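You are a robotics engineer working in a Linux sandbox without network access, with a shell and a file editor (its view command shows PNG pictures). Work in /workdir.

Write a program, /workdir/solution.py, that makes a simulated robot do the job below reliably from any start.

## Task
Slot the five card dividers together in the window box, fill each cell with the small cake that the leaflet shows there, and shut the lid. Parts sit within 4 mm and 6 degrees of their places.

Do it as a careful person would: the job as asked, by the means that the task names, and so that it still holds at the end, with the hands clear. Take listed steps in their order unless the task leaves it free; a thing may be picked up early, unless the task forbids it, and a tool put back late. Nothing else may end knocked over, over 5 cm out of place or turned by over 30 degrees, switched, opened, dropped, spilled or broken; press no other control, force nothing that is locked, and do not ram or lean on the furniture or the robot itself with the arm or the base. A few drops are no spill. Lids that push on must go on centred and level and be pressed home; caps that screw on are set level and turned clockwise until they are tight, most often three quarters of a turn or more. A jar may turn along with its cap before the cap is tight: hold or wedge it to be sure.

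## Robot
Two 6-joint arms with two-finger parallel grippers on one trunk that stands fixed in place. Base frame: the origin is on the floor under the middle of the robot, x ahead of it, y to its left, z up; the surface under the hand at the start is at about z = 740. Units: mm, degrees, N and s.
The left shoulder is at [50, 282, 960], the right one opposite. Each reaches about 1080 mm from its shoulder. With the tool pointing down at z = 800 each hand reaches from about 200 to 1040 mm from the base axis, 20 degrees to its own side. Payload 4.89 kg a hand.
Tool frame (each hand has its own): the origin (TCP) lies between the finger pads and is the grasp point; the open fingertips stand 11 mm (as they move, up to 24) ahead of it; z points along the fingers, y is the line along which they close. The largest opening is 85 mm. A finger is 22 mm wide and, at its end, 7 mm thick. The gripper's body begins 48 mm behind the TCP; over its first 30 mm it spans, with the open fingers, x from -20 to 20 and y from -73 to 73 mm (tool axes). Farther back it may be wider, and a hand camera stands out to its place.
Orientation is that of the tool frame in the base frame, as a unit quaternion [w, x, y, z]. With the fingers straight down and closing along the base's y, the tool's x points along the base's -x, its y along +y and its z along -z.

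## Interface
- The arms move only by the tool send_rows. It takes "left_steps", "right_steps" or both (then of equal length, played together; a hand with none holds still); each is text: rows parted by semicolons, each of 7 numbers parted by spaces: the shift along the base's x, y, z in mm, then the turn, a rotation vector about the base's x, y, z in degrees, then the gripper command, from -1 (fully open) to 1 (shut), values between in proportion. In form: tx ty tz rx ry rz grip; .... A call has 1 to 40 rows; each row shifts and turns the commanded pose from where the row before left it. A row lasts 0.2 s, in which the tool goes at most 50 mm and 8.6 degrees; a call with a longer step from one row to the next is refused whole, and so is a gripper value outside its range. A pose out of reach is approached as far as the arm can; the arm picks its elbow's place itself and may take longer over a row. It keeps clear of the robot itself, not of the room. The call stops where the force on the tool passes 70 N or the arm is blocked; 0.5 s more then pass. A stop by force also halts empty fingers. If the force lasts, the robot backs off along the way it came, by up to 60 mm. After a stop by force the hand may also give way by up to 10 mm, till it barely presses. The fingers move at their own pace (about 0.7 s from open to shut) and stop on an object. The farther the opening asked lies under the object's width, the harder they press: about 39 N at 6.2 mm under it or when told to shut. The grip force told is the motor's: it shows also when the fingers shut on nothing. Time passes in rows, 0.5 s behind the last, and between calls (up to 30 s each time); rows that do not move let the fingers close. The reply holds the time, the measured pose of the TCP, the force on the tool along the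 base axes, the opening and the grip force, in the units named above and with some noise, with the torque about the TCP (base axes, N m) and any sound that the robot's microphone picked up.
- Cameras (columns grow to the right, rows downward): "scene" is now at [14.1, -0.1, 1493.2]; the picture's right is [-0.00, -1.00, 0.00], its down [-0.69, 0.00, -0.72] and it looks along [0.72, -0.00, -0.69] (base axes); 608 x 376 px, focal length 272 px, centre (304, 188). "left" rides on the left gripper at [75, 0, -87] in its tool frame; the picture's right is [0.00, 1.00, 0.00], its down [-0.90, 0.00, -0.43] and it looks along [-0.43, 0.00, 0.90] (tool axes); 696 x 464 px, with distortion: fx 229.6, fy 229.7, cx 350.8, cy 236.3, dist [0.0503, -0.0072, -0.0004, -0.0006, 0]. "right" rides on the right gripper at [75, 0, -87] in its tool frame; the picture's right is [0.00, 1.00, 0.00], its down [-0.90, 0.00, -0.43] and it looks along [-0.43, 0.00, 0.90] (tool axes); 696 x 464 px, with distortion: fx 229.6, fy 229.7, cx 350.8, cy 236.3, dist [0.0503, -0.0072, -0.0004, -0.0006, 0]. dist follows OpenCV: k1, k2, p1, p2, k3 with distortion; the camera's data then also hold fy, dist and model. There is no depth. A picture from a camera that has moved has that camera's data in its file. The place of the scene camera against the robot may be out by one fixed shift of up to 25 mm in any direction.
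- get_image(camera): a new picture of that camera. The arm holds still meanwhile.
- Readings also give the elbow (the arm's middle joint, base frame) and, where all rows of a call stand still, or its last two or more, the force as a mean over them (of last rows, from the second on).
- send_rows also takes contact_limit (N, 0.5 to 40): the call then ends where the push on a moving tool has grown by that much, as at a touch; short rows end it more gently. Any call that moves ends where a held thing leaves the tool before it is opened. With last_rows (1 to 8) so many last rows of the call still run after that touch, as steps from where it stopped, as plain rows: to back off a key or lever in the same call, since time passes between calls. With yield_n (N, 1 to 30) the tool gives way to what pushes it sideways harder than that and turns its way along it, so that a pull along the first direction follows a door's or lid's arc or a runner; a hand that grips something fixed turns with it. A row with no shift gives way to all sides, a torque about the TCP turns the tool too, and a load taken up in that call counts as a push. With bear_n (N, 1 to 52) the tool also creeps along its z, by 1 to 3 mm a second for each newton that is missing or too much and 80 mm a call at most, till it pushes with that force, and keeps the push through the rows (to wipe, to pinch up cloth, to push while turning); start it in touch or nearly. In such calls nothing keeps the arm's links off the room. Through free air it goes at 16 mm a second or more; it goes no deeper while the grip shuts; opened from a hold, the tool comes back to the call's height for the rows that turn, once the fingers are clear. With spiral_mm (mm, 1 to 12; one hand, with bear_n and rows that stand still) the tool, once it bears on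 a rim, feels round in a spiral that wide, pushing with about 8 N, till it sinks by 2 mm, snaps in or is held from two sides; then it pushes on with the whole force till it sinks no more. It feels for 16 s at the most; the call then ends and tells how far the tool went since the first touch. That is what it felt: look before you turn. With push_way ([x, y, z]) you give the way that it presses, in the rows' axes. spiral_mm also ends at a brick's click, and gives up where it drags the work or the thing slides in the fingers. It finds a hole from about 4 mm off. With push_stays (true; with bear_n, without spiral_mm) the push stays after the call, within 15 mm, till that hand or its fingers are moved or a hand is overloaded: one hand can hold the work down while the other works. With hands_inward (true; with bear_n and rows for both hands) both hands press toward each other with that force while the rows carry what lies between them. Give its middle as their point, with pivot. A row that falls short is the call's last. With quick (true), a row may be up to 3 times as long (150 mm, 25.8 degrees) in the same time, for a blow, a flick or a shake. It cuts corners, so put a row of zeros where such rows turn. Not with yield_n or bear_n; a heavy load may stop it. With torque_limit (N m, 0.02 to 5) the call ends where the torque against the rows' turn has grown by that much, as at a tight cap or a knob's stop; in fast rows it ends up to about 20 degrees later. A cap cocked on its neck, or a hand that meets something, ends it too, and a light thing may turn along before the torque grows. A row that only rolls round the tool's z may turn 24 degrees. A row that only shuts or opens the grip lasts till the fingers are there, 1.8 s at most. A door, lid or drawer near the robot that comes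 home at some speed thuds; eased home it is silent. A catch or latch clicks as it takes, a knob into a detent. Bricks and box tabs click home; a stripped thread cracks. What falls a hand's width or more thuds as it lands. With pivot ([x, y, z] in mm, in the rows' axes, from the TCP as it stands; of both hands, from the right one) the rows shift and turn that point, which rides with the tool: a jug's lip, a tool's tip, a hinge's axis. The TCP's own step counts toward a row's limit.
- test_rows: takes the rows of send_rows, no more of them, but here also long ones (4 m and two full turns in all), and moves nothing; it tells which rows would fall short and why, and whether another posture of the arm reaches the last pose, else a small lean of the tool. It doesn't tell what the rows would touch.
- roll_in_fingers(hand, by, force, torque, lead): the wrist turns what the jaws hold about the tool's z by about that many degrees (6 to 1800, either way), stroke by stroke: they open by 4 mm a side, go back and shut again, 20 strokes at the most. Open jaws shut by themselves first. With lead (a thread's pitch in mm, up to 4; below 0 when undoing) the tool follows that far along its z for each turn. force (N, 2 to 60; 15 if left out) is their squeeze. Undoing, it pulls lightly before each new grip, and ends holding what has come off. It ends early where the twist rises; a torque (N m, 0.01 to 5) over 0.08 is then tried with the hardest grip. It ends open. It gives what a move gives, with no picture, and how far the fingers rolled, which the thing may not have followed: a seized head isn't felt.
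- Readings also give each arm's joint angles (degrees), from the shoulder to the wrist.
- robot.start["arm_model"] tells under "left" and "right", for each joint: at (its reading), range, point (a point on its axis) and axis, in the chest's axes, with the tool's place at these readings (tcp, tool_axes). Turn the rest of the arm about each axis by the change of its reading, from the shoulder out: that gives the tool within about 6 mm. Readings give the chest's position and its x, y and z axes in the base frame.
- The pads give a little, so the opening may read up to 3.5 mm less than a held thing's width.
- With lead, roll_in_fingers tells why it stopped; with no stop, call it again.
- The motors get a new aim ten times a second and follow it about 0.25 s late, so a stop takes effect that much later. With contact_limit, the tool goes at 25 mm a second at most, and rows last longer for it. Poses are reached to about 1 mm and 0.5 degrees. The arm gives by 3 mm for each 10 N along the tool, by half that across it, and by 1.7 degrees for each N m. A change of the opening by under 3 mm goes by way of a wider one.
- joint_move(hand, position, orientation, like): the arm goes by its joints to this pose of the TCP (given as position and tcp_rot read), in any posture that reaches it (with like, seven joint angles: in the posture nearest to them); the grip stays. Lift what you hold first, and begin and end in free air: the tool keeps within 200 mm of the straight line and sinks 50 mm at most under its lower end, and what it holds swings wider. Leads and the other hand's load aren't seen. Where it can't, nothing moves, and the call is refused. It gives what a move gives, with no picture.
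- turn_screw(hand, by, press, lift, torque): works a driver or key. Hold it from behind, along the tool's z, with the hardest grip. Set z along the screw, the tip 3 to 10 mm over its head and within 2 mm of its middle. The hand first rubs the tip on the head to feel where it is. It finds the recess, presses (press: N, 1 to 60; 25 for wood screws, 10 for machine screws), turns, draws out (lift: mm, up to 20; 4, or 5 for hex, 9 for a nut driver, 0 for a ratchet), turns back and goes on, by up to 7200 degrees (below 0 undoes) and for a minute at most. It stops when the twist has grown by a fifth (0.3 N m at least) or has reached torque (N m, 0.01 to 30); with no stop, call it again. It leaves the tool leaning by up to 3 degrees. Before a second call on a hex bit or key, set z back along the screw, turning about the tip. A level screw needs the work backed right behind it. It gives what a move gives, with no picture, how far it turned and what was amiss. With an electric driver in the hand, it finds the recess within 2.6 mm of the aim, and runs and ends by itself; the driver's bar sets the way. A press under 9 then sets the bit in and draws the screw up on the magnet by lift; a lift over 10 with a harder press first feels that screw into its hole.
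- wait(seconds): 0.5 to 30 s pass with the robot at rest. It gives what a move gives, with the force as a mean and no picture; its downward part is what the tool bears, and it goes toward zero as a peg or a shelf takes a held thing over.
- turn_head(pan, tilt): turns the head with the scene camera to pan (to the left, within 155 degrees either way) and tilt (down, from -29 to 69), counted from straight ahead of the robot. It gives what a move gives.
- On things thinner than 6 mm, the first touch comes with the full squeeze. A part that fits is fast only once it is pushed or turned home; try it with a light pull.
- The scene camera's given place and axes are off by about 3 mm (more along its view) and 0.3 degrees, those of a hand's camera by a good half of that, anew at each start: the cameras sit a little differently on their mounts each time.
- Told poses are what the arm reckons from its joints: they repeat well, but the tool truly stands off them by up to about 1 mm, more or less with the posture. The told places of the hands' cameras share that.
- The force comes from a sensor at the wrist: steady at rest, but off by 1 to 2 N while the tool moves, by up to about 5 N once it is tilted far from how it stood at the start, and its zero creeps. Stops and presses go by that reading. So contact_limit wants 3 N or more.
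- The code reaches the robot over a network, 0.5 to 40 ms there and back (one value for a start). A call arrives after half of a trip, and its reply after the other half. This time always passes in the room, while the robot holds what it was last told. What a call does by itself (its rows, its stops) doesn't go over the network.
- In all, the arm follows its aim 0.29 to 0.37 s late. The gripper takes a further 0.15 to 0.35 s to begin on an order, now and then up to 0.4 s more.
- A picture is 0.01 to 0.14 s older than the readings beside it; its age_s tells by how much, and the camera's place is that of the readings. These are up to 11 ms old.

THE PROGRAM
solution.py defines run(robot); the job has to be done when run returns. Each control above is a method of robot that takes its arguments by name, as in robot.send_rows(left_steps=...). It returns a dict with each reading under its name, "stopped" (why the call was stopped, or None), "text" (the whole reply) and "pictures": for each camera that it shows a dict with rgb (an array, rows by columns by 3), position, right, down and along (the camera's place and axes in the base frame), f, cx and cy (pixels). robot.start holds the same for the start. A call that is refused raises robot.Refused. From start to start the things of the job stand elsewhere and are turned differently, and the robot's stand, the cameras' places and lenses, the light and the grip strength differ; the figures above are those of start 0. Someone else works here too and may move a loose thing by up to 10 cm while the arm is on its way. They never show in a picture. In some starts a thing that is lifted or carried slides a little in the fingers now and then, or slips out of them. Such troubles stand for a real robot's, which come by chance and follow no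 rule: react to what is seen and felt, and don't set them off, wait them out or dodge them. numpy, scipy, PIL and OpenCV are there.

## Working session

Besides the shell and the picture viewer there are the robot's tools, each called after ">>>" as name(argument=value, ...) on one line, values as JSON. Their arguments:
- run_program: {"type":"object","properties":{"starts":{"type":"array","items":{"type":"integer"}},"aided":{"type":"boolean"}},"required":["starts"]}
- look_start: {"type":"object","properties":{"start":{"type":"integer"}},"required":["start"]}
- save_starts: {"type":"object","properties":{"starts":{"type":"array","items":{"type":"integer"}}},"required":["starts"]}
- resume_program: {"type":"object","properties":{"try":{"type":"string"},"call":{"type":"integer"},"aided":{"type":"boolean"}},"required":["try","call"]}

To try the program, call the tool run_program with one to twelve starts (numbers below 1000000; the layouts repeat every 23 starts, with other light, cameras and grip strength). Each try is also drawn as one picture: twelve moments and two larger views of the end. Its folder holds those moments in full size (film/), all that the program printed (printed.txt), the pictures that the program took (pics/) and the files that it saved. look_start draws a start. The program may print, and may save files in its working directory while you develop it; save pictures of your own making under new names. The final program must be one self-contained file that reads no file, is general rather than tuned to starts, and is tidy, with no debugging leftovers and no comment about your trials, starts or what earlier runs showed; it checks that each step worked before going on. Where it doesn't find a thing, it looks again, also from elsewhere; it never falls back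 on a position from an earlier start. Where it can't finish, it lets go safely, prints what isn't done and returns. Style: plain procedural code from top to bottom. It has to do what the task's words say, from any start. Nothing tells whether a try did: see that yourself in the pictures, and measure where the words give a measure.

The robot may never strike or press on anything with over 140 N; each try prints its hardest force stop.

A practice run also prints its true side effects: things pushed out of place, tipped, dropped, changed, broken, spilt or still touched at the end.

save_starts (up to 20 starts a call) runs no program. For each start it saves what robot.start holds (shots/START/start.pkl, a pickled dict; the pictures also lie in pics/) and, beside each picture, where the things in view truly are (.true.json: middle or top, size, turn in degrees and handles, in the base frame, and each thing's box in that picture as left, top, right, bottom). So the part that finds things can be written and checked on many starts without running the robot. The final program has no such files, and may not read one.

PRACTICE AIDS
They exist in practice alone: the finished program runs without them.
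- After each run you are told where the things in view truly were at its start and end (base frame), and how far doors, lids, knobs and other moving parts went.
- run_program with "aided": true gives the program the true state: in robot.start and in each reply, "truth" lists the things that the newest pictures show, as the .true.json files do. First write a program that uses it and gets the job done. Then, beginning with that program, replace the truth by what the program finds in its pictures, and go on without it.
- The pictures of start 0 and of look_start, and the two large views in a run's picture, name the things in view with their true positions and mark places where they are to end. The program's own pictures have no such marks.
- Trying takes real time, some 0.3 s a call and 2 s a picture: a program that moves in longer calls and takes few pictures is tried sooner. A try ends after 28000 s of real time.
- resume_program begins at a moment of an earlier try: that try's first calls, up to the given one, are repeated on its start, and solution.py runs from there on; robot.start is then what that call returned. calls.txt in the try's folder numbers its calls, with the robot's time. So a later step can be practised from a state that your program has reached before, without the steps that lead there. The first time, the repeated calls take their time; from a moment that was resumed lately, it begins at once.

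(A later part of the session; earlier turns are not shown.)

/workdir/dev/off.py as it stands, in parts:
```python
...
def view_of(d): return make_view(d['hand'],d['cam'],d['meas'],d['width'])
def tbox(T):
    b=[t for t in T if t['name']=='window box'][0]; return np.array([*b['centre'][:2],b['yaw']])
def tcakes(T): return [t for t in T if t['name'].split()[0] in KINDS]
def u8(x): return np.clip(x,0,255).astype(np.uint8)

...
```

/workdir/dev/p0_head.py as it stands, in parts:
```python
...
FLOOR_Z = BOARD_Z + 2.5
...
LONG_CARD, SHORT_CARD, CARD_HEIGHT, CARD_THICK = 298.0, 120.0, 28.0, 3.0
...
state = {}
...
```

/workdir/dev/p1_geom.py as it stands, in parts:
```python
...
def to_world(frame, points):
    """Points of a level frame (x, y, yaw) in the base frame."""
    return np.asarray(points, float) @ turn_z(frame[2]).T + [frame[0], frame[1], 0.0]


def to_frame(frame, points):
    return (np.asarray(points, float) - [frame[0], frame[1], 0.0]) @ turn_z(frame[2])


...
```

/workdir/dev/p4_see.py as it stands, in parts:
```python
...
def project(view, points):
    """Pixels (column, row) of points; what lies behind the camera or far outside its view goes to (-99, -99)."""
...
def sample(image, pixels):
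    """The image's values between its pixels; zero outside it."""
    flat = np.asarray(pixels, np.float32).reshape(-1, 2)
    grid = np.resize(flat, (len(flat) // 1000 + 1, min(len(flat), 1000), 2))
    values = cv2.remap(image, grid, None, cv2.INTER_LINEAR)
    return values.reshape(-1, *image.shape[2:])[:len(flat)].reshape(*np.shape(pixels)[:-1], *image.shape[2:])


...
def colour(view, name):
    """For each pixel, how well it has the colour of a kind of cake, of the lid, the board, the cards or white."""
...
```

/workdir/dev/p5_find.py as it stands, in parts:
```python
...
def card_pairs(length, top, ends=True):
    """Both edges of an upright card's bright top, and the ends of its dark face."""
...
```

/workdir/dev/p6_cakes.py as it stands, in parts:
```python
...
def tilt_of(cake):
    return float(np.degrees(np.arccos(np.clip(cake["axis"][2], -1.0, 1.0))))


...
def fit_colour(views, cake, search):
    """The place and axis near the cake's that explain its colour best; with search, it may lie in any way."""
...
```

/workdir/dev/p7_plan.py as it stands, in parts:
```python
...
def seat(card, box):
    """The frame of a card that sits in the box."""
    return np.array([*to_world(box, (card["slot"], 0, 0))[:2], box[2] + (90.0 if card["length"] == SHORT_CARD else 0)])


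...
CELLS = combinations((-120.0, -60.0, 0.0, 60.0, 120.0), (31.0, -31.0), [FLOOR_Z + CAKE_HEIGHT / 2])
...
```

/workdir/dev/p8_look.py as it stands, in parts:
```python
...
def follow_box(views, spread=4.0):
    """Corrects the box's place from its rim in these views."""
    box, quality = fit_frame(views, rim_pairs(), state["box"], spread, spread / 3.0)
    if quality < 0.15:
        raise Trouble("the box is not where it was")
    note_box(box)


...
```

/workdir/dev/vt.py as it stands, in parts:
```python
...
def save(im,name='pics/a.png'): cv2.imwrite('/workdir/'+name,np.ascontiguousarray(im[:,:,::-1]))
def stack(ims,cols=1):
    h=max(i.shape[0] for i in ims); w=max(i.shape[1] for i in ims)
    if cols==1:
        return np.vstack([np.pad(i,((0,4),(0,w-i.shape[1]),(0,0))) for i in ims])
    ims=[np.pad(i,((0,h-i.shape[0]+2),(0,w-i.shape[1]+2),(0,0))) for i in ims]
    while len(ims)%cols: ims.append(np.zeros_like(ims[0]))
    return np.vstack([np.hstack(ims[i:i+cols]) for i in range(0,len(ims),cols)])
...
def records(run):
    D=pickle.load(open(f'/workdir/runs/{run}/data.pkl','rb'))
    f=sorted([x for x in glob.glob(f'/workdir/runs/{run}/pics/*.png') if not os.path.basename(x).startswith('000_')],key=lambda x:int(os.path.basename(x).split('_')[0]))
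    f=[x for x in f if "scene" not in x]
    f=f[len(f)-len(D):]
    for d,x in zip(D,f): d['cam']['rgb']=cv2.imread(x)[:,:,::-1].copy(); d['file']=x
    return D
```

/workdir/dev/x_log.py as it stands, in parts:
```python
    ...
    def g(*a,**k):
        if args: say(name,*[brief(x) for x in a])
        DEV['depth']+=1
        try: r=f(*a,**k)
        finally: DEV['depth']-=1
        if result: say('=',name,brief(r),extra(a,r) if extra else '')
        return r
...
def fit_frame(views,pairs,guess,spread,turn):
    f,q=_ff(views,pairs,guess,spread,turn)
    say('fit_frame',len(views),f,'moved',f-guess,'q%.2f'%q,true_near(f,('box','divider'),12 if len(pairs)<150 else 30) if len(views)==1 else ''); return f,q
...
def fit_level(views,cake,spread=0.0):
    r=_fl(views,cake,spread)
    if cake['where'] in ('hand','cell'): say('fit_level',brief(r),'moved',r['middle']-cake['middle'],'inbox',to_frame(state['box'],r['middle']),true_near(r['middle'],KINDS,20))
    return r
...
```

View /workdir/pics/a.png

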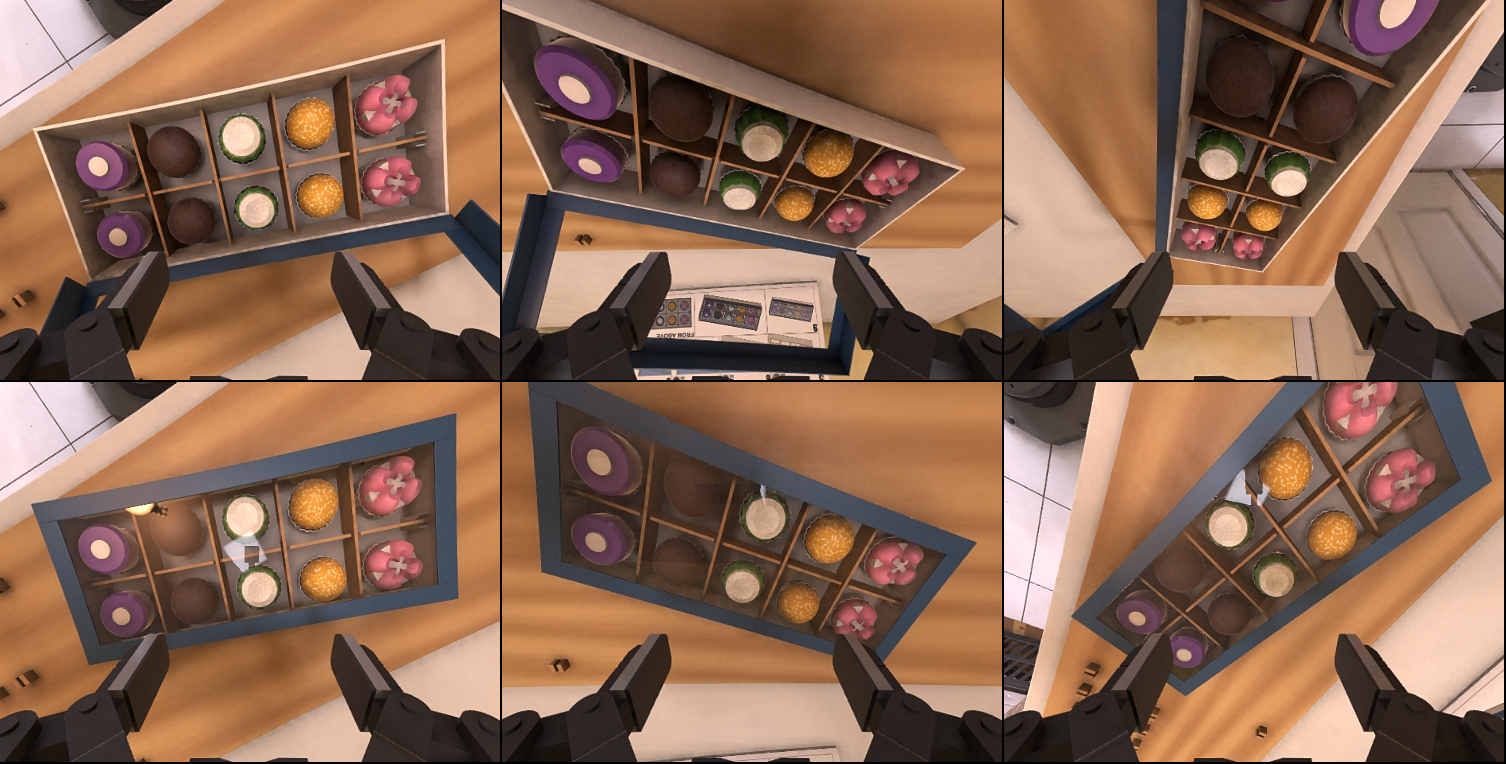

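```bash
cd /workdir; cat > /tmp/t.py <<'E'
exec(open('/workdir/dev/off.py').read())
D=vt.records('028_start112'); V=[d for d in D if 'views_of' in d['tag']]
def views(ds):
    state.clear(); state.update(pickle.loads(ds[-1]['state'])); return [view_of(d) for d in ds]
vs=views(V[6:9]); box=state['box']
x,y=np.meshgrid(np.arange(-170,170,0.5),np.arange(80,-80,-0.5))
ims=[]
for v in vs:
    im=u8(sample(v['rgb'],project(v,to_world(box,np.stack([x,y,0*x+799.5],-1))))*1.3)
    for xx in (-152.5,152.5): im[::4,int((xx+170)*2)]=(255,0,0)
    for yy in (63.5,-63.5): im[int((80-yy)*2),::4]=(255,0,0)
    ims.append(im)
    c=sample(colour(v,'lid'),project(v,to_world(box,np.stack([x,y,0*x+799.5],-1))))
    p=c[:,100:-100].mean(1); print('y',y[np.flatnonzero(np.diff(p>0.5)),0],p.max()); p=c[60:-60].mean(0); print('x',x[0,np.flatnonzero(np.diff(p>0.4))])
save(stack(ims,2))
for grp in (V[:3],V[3:6]):
    vs=views(grp); follow_box(vs); box=state['box']; T=grp[0]['truth']; tb=tbox(T); tb[2]=box[2]
    for c in state['cakes']:
        t=min(tcakes(T),key=lambda t:np.linalg.norm(t['centre']-c['middle'])); tr=(to_frame(tb,t['centre'])-CELLS[c['cell']])[:2]
        c0=dict(c,middle=to_world(box,CELLS[c['cell']]))
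        f=fit_level(vs,c0,4.0); f1=fit_level(vs[:1],c0,4.0); g=fit_colour(vs,c0,False)
        print(c['kind'][:4],tr,'err3',(to_frame(box,f['middle'])-CELLS[c['cell']])[:2]-tr,'err1',(to_frame(box,f1['middle'])-CELLS[c['cell']])[:2]-tr,'q%.2f'%f['quality'],'free',(to_frame(box,g['middle'])-CELLS[c['cell']])-np.append(tr,0),'t%.0f q%.2f'%(tilt_of(g),g['quality']))
    for c in state['cards']:
        s=seat(c,box); f,q=fit_frame(vs,card_pairs(c['length'],FLOOR_Z+CARD_HEIGHT,False),s,2.0,10.0); print(c['slot'],to_frame(s,[*f[:2],0])[:2],f[2]-s[2],q)
E
python3 /tmp/t.py
```

```text
y [ 63.5  50.  -53.  -66.5] 0.87255454
x [-155.  -140.5  138.5  152.5]
y [ 63.5  50.  -52.5 -66. ] 1.0
x [-154.5 -140.   138.5  152.5]
y [ 62.5  49.  -53.5 -66.5] 1.0
x [-155.  -140.5  139.   150. ]
sesa [0.58 0.4 ] err3 [-1.48  1.42] err1 [-0.9   0.74] q0.85 free [-0.77  0.85  1.32] t6 q0.86
sesa [0.83 0.11] err3 [-1.22  0.93] err1 [-0.65 -0.59] q0.85 free [-0.2   1.23  2.67] t14 q0.87
choc [0.12 0.22] err3 [-0.14 -0.  ] err1 [ 1.03 -0.57] q0.80 free [ 0.35 -0.45  2.15] t5 q0.82
choc [ 0.37 -0.08] err3 [-0.06  0.12] err1 [0.38 0.04] q0.78 free [-0.21  1.17  2.18] t15 q0.79
yam [ 1.8  -0.81] err3 [-1.4   0.28] err1 [-0.67 -0.11] q0.74 free [-1.38 -0.01  1.67] t2 q0.77
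yam [-0.82  1.08] err3 [-1.1   0.95] err1 [-0.62  0.35] q0.80 free [-0.98  0.77  0.93] t4 q0.81
stea [ 0.5  -0.14] err3 [-0.46 -0.11] err1 [-0.43 -0.25] q0.73 free [ 1.1  -1.04  2.87] t8 q0.74
coco [-0.29  0.62] err3 [-0.57  0.17] err1 [-0.27 -0.28] q0.77 free [-0.15 -0.05  0.19] t2 q0.77
stea [ 0.74 -0.43] err3 [-1.42  0.31] err1 [-1.19 -0.23] q0.72 free [1.46 0.05 3.75] t12 q0.74
coco [-0.04  0.32] err3 [0.06 0.19] err1 [ 0.1  -0.18] q0.73 free [0.11 0.55 0.23] t2 q0.74
0.0 [-0.36 -0.08] -0.0018475884465800618 0.5213085550499672
-90.0 [0.26 1.42] -0.3335101325904901 0.4930744806822219
-30.0 [-0.17  1.66] -0.056980390610927856 0.5242458498044035
30.0 [0.49 1.63] -0.37980426462599937 0.48493539623259324
90.0 [0.06 1.9 ] 0.2632318568897105 0.5762733441633863
sesa [0.49 3.46] err3 [-0.89  0.85] err1 [-0.22 -0.32] q0.84 free [-0.28 -0.39  2.31] t4 q0.85
sesa [0.88 0.  ] err3 [-0.82  1.13] err1 [-0.3 -0.2] q0.85 free [-0.33  1.4   2.59] t12 q0.87
choc [0.07 0.32] err3 [-0.43  0.11] err1 [ 1.31 -0.85] q0.80 free [ 0.32 -0.87  2.6 ] t10 q0.82
choc [ 0.75 -0.92] err3 [-0.05 -0.88] err1 [ 1.2  -1.06] q0.77 free [-0.17 -0.38  2.59] t8 q0.78
yam [ 1.74 -0.6 ] err3 [-1.35  0.15] err1 [-0.46 -0.35] q0.73 free [-1.7  -0.11  2.02] t1 q0.77
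yam [1.41 4.16] err3 [-1.07  0.74] err1 [-0.19 -0.22] q0.78 free [-1.39  0.32  1.23] t2 q0.80
stea [2.01 1.25] err3 [-0.32 -0.04] err1 [-0.41 -0.63] q0.73 free [ 1.06 -1.17  3.09] t7 q0.75
coco [-0.01 -0.32] err3 [-0.78 -0.1 ] err1 [-0.2  -0.44] q0.74 free [-0.34 -0.22  0.93] t2 q0.76
stea [ 0.8  -0.64] err3 [-1.31  0.38] err1 [-1.12 -0.04] q0.73 free [0.63 0.18 3.45] t4 q0.74
coco [0.01 0.32] err3 [-0.05  0.38] err1 [ 0.31 -0.44] q0.71 free [0.   0.58 1.08] t2 q0.72
0.0 [-0.03  0.17] -0.07896092744252314 0.5113408967050025
-90.0 [ 0.56 -0.4 ] -0.377947835429957 0.4534754165594304
-30.0 [ 0.31 -0.48] -1.1266962245283274 0.46439259396975685
30.0 [ 0.16 -0.49] 0.03265298857607135 0.4261735030849914
90.0 [ 0.2  -0.32] 0.18474226939620308 0.545441643104002
```

View /workdir/pics/a.png

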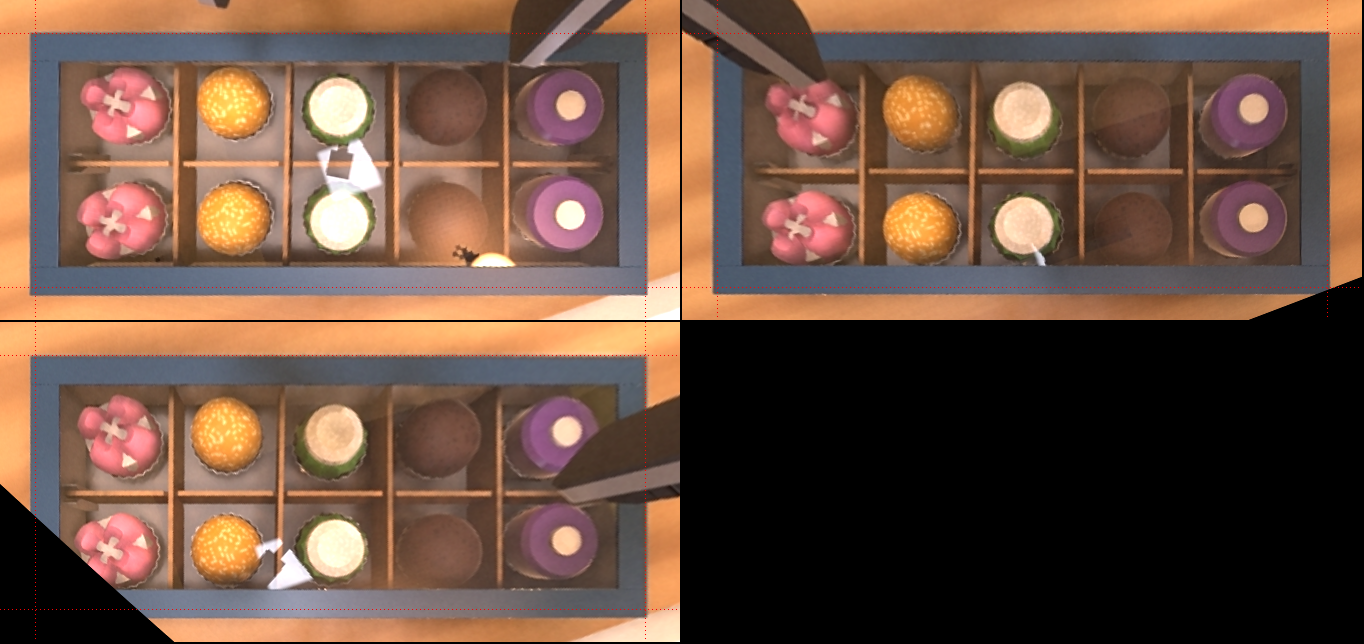

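```bash
cd /workdir; ls; ls dev; wc -l dev/p*.py
```

```text
dev
pics
runs
shots
solution.py
start0
__pycache__
base0.py
base1.py
build.py
devtools.py
e_cakes.py
e_plan.py
off.py
p0_head.py
p1_geom.py
p2_clear.py
p3_move.py
p4_see.py
p5_find.py
p6_cakes.py
p7_plan.py
p8_look.py
p9_act.py
s.sh
vt.py
x_collect.py
x_geom.py
x_grip.py
x_log.py
x_res.py
x_t1.py
x_t2.py
   30 dev/p0_head.py
  120 dev/p1_geom.py
  127 dev/p2_clear.py
  195 dev/p3_move.py
  154 dev/p4_see.py
  166 dev/p5_find.py
  207 dev/p6_cakes.py
  330 dev/p7_plan.py
  155 dev/p8_look.py
  314 dev/p9_act.py
 1798 total
```

```bash
cd /workdir; cat dev/p0_head.py dev/p1_geom.py dev/p2_clear.py dev/p3_move.py
```

```text
"""Packs a window box: slots in five card dividers, sets ten small cakes as the leaflet shows, shuts the lid.

Lengths are in mm, angles in degrees, all in the robot's base frame unless said otherwise.
A tool pose is (x, y, z, yaw, pitch): the fingers always close along a level line, yaw turns the tool about the
vertical, and pitch leans it about the closing line (0 is straight down, positive points it away from its camera).
The box frame has x along the box, y toward the hinge and z up from the table's base frame zero.
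"""
import cv2
import numpy as np
from scipy import ndimage, optimize
from scipy.spatial.transform import Rotation

TABLE_Z = 740.0
BOARD_Z = TABLE_Z + 12.0
FLOOR_Z = BOARD_Z + 2.5
RIM_Z = BOARD_Z + 46.0
BOX_X, BOX_Y, WALL = 152.5, 63.5, 2.5
LID_LENGTH, LID_SKIRT, LID_OPEN = 131.0, 19.0, 127.0
LONG_CARD, SHORT_CARD, CARD_HEIGHT, CARD_THICK = 298.0, 120.0, 28.0, 3.0
SLOTS = (-90.0, -30.0, 30.0, 90.0)
CAKE_HEIGHT, CAKE_RADIUS = 38.0, 21.5
KINDS = ("steamed", "sesame", "coconut", "chocolate", "yam")
SIDE = {"left": 1.0, "right": -1.0}
OTHER = {"left": "right", "right": "left"}

state = {}


class Trouble(Exception):
    """A step did not work."""


# ---------------------------------------------------------------- geometry

def turn_z(angle):
    c, s = np.cos(np.radians(angle)), np.sin(np.radians(angle))
    return np.array([[c, -s, 0.0], [s, c, 0.0], [0.0, 0.0, 1.0]])


def heading(angle):
    return turn_z(angle)[:, 0]


def wrap(angle):
    return (angle + 180.0) % 360.0 - 180.0


def to_world(frame, points):
    """Points of a level frame (x, y, yaw) in the base frame."""
    return np.asarray(points, float) @ turn_z(frame[2]).T + [frame[0], frame[1], 0.0]


def to_frame(frame, points):
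    return (np.asarray(points, float) - [frame[0], frame[1], 0.0]) @ turn_z(frame[2])


def into_frames(frames, points):
    """The x and y of points (columns) in each of many level frames (rows)."""
    offset = np.asarray(points, float)[None, :, :2] - frames[:, None, :2]
    c, s = np.cos(np.radians(frames[:, 2:])), np.sin(np.radians(frames[:, 2:]))
    return np.stack([c * offset[..., 0] + s * offset[..., 1], c * offset[..., 1] - s * offset[..., 0]], -1)


def out_of_frames(frames, points):
    """The base frame's x and y of points (columns) that are given in each of many level frames (rows)."""
    x, y = np.asarray(points, float).T[:2]
    c, s = np.cos(np.radians(frames[:, 2:])), np.sin(np.radians(frames[:, 2:]))
    return np.stack([frames[:, :1] + c * x - s * y, frames[:, 1:2] + s * x + c * y], -1)


def outside(points, low, high):
    """How far level points lie outside a rectangle; negative inside it."""
    beyond = np.maximum(np.subtract(low, points), np.subtract(points, high))
    return np.linalg.norm(np.maximum(beyond, 0.0), axis=-1) + np.minimum(beyond.max(-1), 0.0)


def combinations(*choices):
    """Every way to take one of each, as rows."""
    return np.stack(np.meshgrid(*choices, indexing="ij"), -1).reshape(-1, len(choices)).astype(float)


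def tool_axes(poses):
    """Rotation matrices, whose columns are the tool's axes, of one tool pose or of many."""
    yaw, pitch = np.radians(np.asarray(poses)[..., 3]), np.radians(np.asarray(poses)[..., 4])
    cy, sy, cp, sp = np.cos(yaw), np.sin(yaw), np.cos(pitch), np.sin(pitch)
    x = np.stack([-cy * cp, -sy * cp, -sp], -1)
    y = np.stack([-sy, cy, 0.0 * cy], -1)
    z = np.stack([cy * sp, sy * sp, -cp], -1)
    return np.stack([x, y, z], -1)


def raised(pose, height):
    return np.asarray(pose, float) + [0.0, 0.0, height, 0.0, 0.0]


def backed(pose, distance):
    """The pose drawn back along the fingers."""
    pose = np.array(pose, float)
    pose[..., :3] -= tool_axes(pose)[..., 2] * distance
    return pose


def between(waypoints, step=12.0, turn=5.0):
    """Poses along straight lines through the waypoints, the first one included."""
    poses = [np.array(waypoints[:1], float)]
    for a, b in zip(waypoints[:-1], waypoints[1:]):
        change = np.asarray(b, float) - a
        count = int(max(1, np.ceil(np.linalg.norm(change[:3]) / step), np.ceil(np.linalg.norm(change[3:]) / turn)))
        poses.append(a + change * np.linspace(0, 1, count + 1)[1:, None])
    return np.vstack(poses)


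# ---------------------------------------------------------------- the arms' reach

SHOULDER_X, SHOULDER_Y, SHOULDER_Z = 60.0, 420.0, 960.0
UPPER_ARM, FOREARM, WRIST_ASIDE, WRIST_LINK, WRIST_TO_TCP = 425.0, 392.0, 134.0, 100.0, 242.0


def arm_shape(hand, poses):
    """How the arm stands at tool poses: spare reach, wrist roll, nearness to a straight wrist, joint places."""
    poses = np.atleast_2d(poses)
    axes = tool_axes(poses)
    shoulder = np.array([SHOULDER_X, SIDE[hand] * SHOULDER_Y, SHOULDER_Z])
    wrist = poses[:, :3] - WRIST_TO_TCP * axes[:, :, 2]
    away = wrist - shoulder
    radius = np.maximum(np.hypot(away[:, 0], away[:, 1]), WRIST_ASIDE + 1.0)
    swing = np.arctan2(away[:, 1], away[:, 0]) + SIDE[hand] * np.arcsin(WRIST_ASIDE / radius)
    outward = np.stack([np.cos(swing), np.sin(swing), 0.0 * swing], -1)
    across = np.stack([-np.sin(swing), np.cos(swing), 0.0 * swing], -1)
    link = np.cross(axes[:, :, 2], across)
    bend = np.linalg.norm(link, axis=1)
    link /= np.maximum(bend, 1e-6)[:, None]
    inner = wrist - WRIST_LINK * link
    forearm_end = inner + SIDE[hand] * (WRIST_ASIDE - 7.0) * across
    out, up = ((inner - shoulder) * outward).sum(1), inner[:, 2] - SHOULDER_Z
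    span = np.hypot(out, up)
    cosine = np.clip((UPPER_ARM ** 2 + span ** 2 - FOREARM ** 2) / (2 * UPPER_ARM * span), -1, 1)
    rise = np.arctan2(up, out) + np.arccos(cosine)
    elbow = shoulder + UPPER_ARM * (np.cos(rise)[:, None] * outward + np.sin(rise)[:, None] * [0, 0, 1.0])
    roll = np.degrees(np.arctan2((axes[:, :, 1] * -link).sum(1), -(axes[:, :, 0] * link).sum(1)))
    roll += 360.0 * np.round((poses[:, 3] - np.degrees(swing) - roll) / 360.0)
    return {"spare": UPPER_ARM + FOREARM - span, "span": span, "roll": roll, "bend": bend, "link_up": link[:, 2],
            "link_out": (link * outward).sum(1), "wrist": wrist, "inner": inner, "forearm_end": forearm_end,
            "elbow": elbow}


def reachable(hand, poses, spare=6.0):
    shape = arm_shape(hand, poses)
    return ((shape["spare"] > spare) & (shape["span"] > 260.0) & (abs(shape["roll"]) < 166.0)
            & (shape["bend"] > 0.45) & (shape["link_out"] > -0.2))


# ---------------------------------------------------------------- clearance

def tip_lead(width):
    """How far the fingertips stand ahead of the TCP at this opening."""
    return np.sqrt(57.0 ** 2 - (width / 2 - 6.0) ** 2) - 33.0


def hand_balls(width):
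    """The hand as balls (x, y, z, radius) in the tool frame."""
    tip, half, balls = tip_lead(width), width / 2, []
    for side in (-1, 1):
        for x in (-7.7, 0.0, 7.7):
            balls += [(x, side * (half + 3.2), tip - back, 3.5) for back in (3.2, 10, 18, 26, 34)]
        for x in (-2.5, 2.5):
            balls += [(x, side * (half + 6), tip - back, 6) for back in (11, 20, 29, 37)]
        for x in (-6.0, 6.0):
            balls += [(x, side * (half + 18), tip - 54, 14), (x, side * (0.5 * half + 36), tip / 2 - 64, 15)]
        balls += [(0, side * 52, -80, 21), (0, side * 22, -69, 21)]
    balls += [(0, 0, z, 42) for z in (-110, -145, -180)] + [(-42, 0, -105, 24), (48, 0, -115, 22)]
    balls += [(88, y, z, 24) for y in (-10, 10) for z in (-82, -116)]
    return np.array(balls, float)


def block(frame, middle, half, lean=0.0):
    """An obstacle: a cuboid given in a level frame and leaned about that frame's x."""
    axes = turn_z(frame[2]) @ Rotation.from_euler("x", -lean, degrees=True).as_matrix()
    return to_world(frame, middle), axes, np.array(half, float)


def lid_point(x, along, above, angle):
    """A point of the lid in the box frame: so far from the hinge along the lid and so far outside its top."""
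    c, s = np.cos(np.radians(angle)), np.sin(np.radians(angle))
    x, along, above = np.broadcast_arrays(x, along, above)
    return np.stack([x, BOX_Y - along * c + above * s, RIM_Z + 1.0 + along * s + above * c], -1)


def lid_blocks(box, angle):
    middle, side = LID_LENGTH / 2, LID_SKIRT / 2
    return [block(box, lid_point(0, middle, 0, angle), (BOX_X + 4, middle, 2), angle),
            block(box, lid_point(0, LID_LENGTH - 1, 1 - side, angle), (BOX_X + 4, 2, side + 1), angle),
            block(box, lid_point(BOX_X + 2, middle, 1 - side, angle), (2, middle, side + 1), angle),
            block(box, lid_point(-BOX_X - 2, middle, 1 - side, angle), (2, middle, side + 1), angle)]


def wall_blocks(box):
    return [block(box, middle, half) for side in (-1, 1) for middle, half in (
        ((0, side * (BOX_Y - WALL / 2), RIM_Z - 23), (BOX_X, WALL / 2, 23)),
        ((side * (BOX_X - WALL / 2), 0, RIM_Z - 23), (WALL / 2, BOX_Y, 23)))]


def room_blocks():
    """The leaflet and the wall behind the table, and the wall on its left with the door's lever.

    The table stands in that corner, so they are reckoned from the board, and kept wide of until it is found.
    """
    corner = (*state["board"][:2], 0.0) if "board" in state else (780.0, -80.0, 0.0)
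    return [block(corner, (665, 0, 900), (300, 900, 400)), block(corner, (-200, 875, 1000), (900, 200, 700)),
            block(corner, (-300, 660, 1045), (85, 58, 30))]


def obstacles(skip=(), box=None):
    """All that is known to stand on the table, but for the things in skip ("box", "lid", "table" or records)."""
    def kept(thing):
        return not any(thing is other or (isinstance(thing, str) and thing == other) for other in skip)

    blocks = []
    box = state.get("box") if box is None else box
    if kept("table"):
        blocks += room_blocks() + [block(np.zeros(3), (1100, 0, TABLE_Z - 50), (560, 900, 50))]
        if "board" in state:
            blocks.append(block(state["board"], (0, 0, TABLE_Z), (*state["board_half"], BOARD_Z - TABLE_Z)))
    if box is not None and kept("box"):
        blocks.append(block(box, (0, 0, RIM_Z - 23), (BOX_X, BOX_Y, 23)))
    if box is not None and kept("lid"):
        blocks += lid_blocks(box, state["lid"])
    for card in state.get("cards", ()):
        if kept(card) and card["where"] == "rack":
            blocks.append(block(card["frame"], (0, 0, BOARD_Z + 14), (card["length"] / 2, 3, 14)))
        if kept("table") and card["where"] != "rack":
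            blocks.append(block(card["frame"], (0, 0, BOARD_Z + 5), (card["length"] / 2, 8, 5)))
    for cake in state.get("cakes", ()):
        if kept(cake) and cake["where"] == "table":
            for yaw in (0.0, 45.0):
                blocks.append(block((*cake["middle"][:2], yaw), (0, 0, cake["middle"][2]), (19, 19, 21)))
    return blocks


def gaps(points, radii, blocks):
    """Least distance from balls (rows: poses, columns: balls) to the obstacles, for each row."""
    least = np.full(points.shape[0], 1e3)
    low, high = points.min((0, 1)) - 110.0, points.max((0, 1)) + 110.0
    for middle, axes, half in blocks:
        extent = abs(axes) @ half
        if np.any(middle + extent < low) or np.any(middle - extent > high):
            continue
        beyond = abs((points - middle) @ axes) - half
        distance = np.linalg.norm(np.maximum(beyond, 0), axis=-1) + np.minimum(beyond.max(-1), 0)
        least = np.minimum(least, (distance - radii).min(1))
    return least


def clearance(hand, poses, width, blocks, load=None):
    """Room between the obstacles and the hand, its load (balls in the tool frame) and the wrist, at each pose."""
    poses = np.atleast_2d(poses)
    balls = hand_balls(width) if load is None else np.vstack([hand_balls(width), load])
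    points = poses[:, None, :3] + balls[:, :3] @ tool_axes(poses).transpose(0, 2, 1)
    shape = arm_shape(hand, poses)
    wrist, inner, end, elbow = (shape[name] for name in ("wrist", "inner", "forearm_end", "elbow"))
    arm = np.stack([wrist, 1.25 * wrist - 0.25 * inner, inner, (inner + end) / 2, end,
                    *(end + part * (elbow - end) for part in (0.15, 0.3, 0.5, 1.0))], 1)
    radii = np.append(balls[:, 3], [62, 50, 66, 50, 66, 54, 50, 50, 70])
    return gaps(np.concatenate([points, arm], 1), radii, blocks)


def room_along(hand, paths, widths, blocks):
    """The least clearance along each path (rows: paths, columns: poses); -1000 where the arm does not reach."""
    paths = np.asarray(paths, float)
    room = np.full(len(paths), -1e3)
    rows = np.flatnonzero(reachable(hand, paths.reshape(-1, 5), 8.0).reshape(paths.shape[:2]).all(1))
    room[rows] = 1e3
    for column, width in enumerate(np.broadcast_to(widths, paths.shape[1])):
        rows = rows[room[rows] > 0.0]
        if len(rows):
            room[rows] = np.minimum(room[rows], clearance(hand, paths[rows, column], width, blocks))
    return room


# ---------------------------------------------------------------- moving

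def measured(hand):
    """The TCP's place and axes as last read."""
    reading = state["reading"]
    w, x, y, z = reading[hand + "_tcp_rot"]
    return np.array(reading[hand + "_position"], float), Rotation.from_quat([x, y, z, w]).as_matrix()


def take_measured_pose(hand):
    """Notes where the tool stands as the pose from which it goes on."""
    place, axes = measured(hand)
    old_yaw = state["pose"][hand][3]
    yaw = old_yaw + wrap(np.degrees(np.arctan2(-axes[0, 1], axes[1, 1])) - old_yaw)
    pitch = np.degrees(np.arctan2(axes[:, 2] @ heading(yaw), -axes[2, 2]))
    state["pose"][hand] = np.array([*place, yaw, pitch])


def begin(robot):
    state.clear()
    state.update(robot=robot, reading=robot.start, pose={}, width={}, load={}, held={}, mount={}, white={},
                 lid=LID_OPEN, cards=[], cakes=[], kinds=[])
    for hand in SIDE:
        state["pose"][hand] = np.zeros(5)
        state["width"][hand] = 85.0
        state["load"][hand] = state["held"][hand] = None
        state["mount"][hand] = np.zeros(3)
        take_measured_pose(hand)


def send(hand, steps, **options):
    """Plays rows of shifts and turns with the hand's opening. Returns why the robot stopped short, or None."""
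    command = float(np.clip(1.0 - state["width"][hand] / 42.5, -1.0, 1.0))
    rows = "; ".join(" ".join("%.4f" % value for value in (*step, command)) for step in steps)
    state["reading"] = state["robot"].send_rows(**{hand + "_steps": rows}, **options)
    return state["reading"]["stopped"]


def rest(hand):
    """Lets a moment pass and reads the hand anew. Returns why the robot stopped short, or None."""
    return send(hand, np.zeros((1, 6)))


def play(hand, poses, **options):
    """One row for each pose. Returns why the robot stopped short, or None."""
    for first in range(0, len(poses), 40):
        (place, axes), steps = measured(hand), []
        for pose in poses[first:first + 40]:
            steps.append([*(pose[:3] - place), *Rotation.from_matrix(tool_axes(pose) @ axes.T).as_rotvec(degrees=True)])
            place, axes = pose[:3], tool_axes(pose)
        stop = send(hand, steps, **options)
        state["pose"][hand] = np.array(pose, float)
        if not stop and (np.linalg.norm(measured(hand)[0] - place) > 7.0 or np.linalg.norm(measured(hand)[1] - axes) > 0.04):
            stop = "it fell short"
        if stop:
            take_measured_pose(hand)
            return stop
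    return None


def grip_force(hand):
    return state["reading"][hand + "_grip_force"]


def opening(hand):
    return state["reading"][hand + "_gripper_width"]


def push_on(hand):
    return np.array(state["reading"][hand + "_contact_force"], float)


def glide(hand, waypoints, step=40.0, turn=6.5):
    """Goes through the waypoints on straight lines; a stop on the way is trouble."""
    poses = between([state["pose"][hand], *waypoints], step, turn)[1:]
    stop = play(hand, poses)
    if stop:
        raise Trouble("the %s hand was stopped: %s" % (hand, stop))


def feel(hand, goal, limit, step=2.0):
    """Creeps to the goal or to a touch. Tells whether it touched."""
    return play(hand, between([state["pose"][hand], goal], step, 1.0)[1:], contact_limit=limit) is not None


def set_opening(hand, width):
    """Moves the fingers and waits till they rest."""
    calm, needed = 0, 2 if width < state["width"][hand] else 1
    state["width"][hand] = width
    for _ in range(8):
        stop = rest(hand)
        calm = calm + 1 if not stop and (abs(opening(hand) - width) < 1.6 or grip_force(hand) > 0.6) else 0
        if calm == needed:
            break


def within_reach(hand, pose, spare=15.0):
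    """The pose, drawn toward the shoulder as far as the arm needs."""
    pose = np.array(pose, float)
    inward = np.array([SHOULDER_X, SIDE[hand] * SHOULDER_Y]) - pose[:2]
    for _ in range(4):
        pose[:2] += inward / np.linalg.norm(inward) * max(0.0, spare - arm_shape(hand, pose)["spare"][0]) * 1.15
    return pose


def ways_round(start, goal):
    """Chains of poses between two of one height that lead round the box and its lid, or in over its front wall."""
    box, ahead = state["box"], -BOX_Y - 50.0
    porch, chains = (to_frame(box, goal[:3])[0], ahead, goal[2]), []
    for side in (-1, 1):
        front, back = [(side * (BOX_X + 100.0), y, goal[2]) for y in (ahead, 240.0)]
        chains += [[front], [back], [back, front], [front, back], [front, porch], [back, front, porch]]
    return [np.column_stack([to_world(box, chain), np.linspace(start[3:], goal[3:], len(chain) + 1)[1:]])
            for chain in [[porch]] + chains]


def carrying_cost(waypoints):
    """Things are best carried low, by a short way, and as little as can be over the box."""
    places = between(waypoints, 10.0, 1e3)[:, :3]
    over_box = outside(to_frame(state["box"], places)[:, :2], (-BOX_X, -BOX_Y), (BOX_X, BOX_Y)) < 20.0
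    return len(places) + 6.0 * over_box.sum() + 0.5 * places[:, 2].max()


def plan_route(hand, start, goal, width, blocks, load=None):
    """Waypoints from start to goal through free air, as low as is safe; None if there are none."""
    ends = clearance(hand, [start, goal], width, blocks, load)

    def spare(waypoints, first, last):
        """The room to spare over a margin that grows from what the two ends have."""
        poses = between(waypoints, 15.0, 6.0)
        if not reachable(hand, poses[1:], 3.0).all():
            return -1e3
        way = np.append(0.0, np.cumsum(np.linalg.norm(np.diff(poses * [1, 1, 1, 2, 2], axis=0), axis=1)))
        room = clearance(hand, poses, width, blocks, load)
        margin = np.minimum(24.0, np.minimum(first + 0.2 * way, last + 0.2 * (way[-1] - way)))
        return np.min(room - margin) if room.min() > min(5.0, ends.min() - 1.0) else -1e3

    def way_up(pose, room, height):
        rise = max(0.0, height - pose[2])
        tops = [raised(pose, rise), backed(pose, rise / max(0.5, np.cos(np.radians(pose[4]))))]
        tops += [tops[0] + [*(20.0 + 0.4 * rise) * heading(yaw), 0, 0] for yaw in range(0, 360, 45)]
        return best_of([within_reach(hand, top) for top in tops], lambda top: spare([pose, top], room, 24.0))[0]

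    def routes():
        yield [goal]
        for height in (830, 860, 890, 930, 970, 1010, 1060, 1120):
            up, down = way_up(start, ends[0], height), way_up(goal, ends[1], height)
            yield [up, down, goal]
            yield [up, *(within_reach(hand, [*via[:4], 0.0], 40.0) for via in (up, down)), down, goal]
            if load is not None and height < 950:
                yield from ([up, *chain, down, goal] for chain in ways_round(up, down))

    choices = routes() if load is None else sorted(routes(), key=lambda route: carrying_cost([start, *route]))
    route, left = best_of(choices, lambda route: spare([start, *route], *ends))
    return route if left > -1e3 else None


def best_of(choices, spare):
    """The first choice with next to no lack of room, else the one that lacks least; and its room to spare."""
    best = (None, -1e9)
    for choice in choices:
        best = max(best, (choice, spare(choice)), key=lambda pair: pair[1])
        if best[1] > -2.5:
            break
    return best


def rest_pose(hand):
    return np.array([330.0, SIDE[hand] * 400.0, 1140.0, 0.0, 0.0])


def travel(hand, goal, width=None, skip=(), alone=True):
    """Goes to the goal round all known things, with the other hand out of the way."""
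    other = OTHER[hand]
    if alone and np.linalg.norm(state["pose"][other] - rest_pose(other)) > 20.0:
        travel(other, rest_pose(other), alone=False)
    start, goal = state["pose"][hand], np.asarray(goal, float)
    widest = state["width"][hand] if width is None else max(width, state["width"][hand])
    route = plan_route(hand, start, goal, widest, obstacles(skip), state["load"][hand])
    if route is None:
        raise Trouble("the %s hand finds no way to %s" % (hand, np.round(goal)))
    if width is not None:
        state["width"][hand] = width
    poses, corner = [], start
    for via in route:
        if np.linalg.norm(via - corner) > 0.01:
            poses += [*between([corner, via], 40.0, 6.8)[1:], via]
        corner = via
    stop = play(hand, poses or [goal])
    if stop:
        raise Trouble("the %s hand was stopped: %s" % (hand, stop))
    if np.linalg.norm(measured(hand)[0] - goal[:3]) > 1.5:
        glide(hand, [goal, goal])
```

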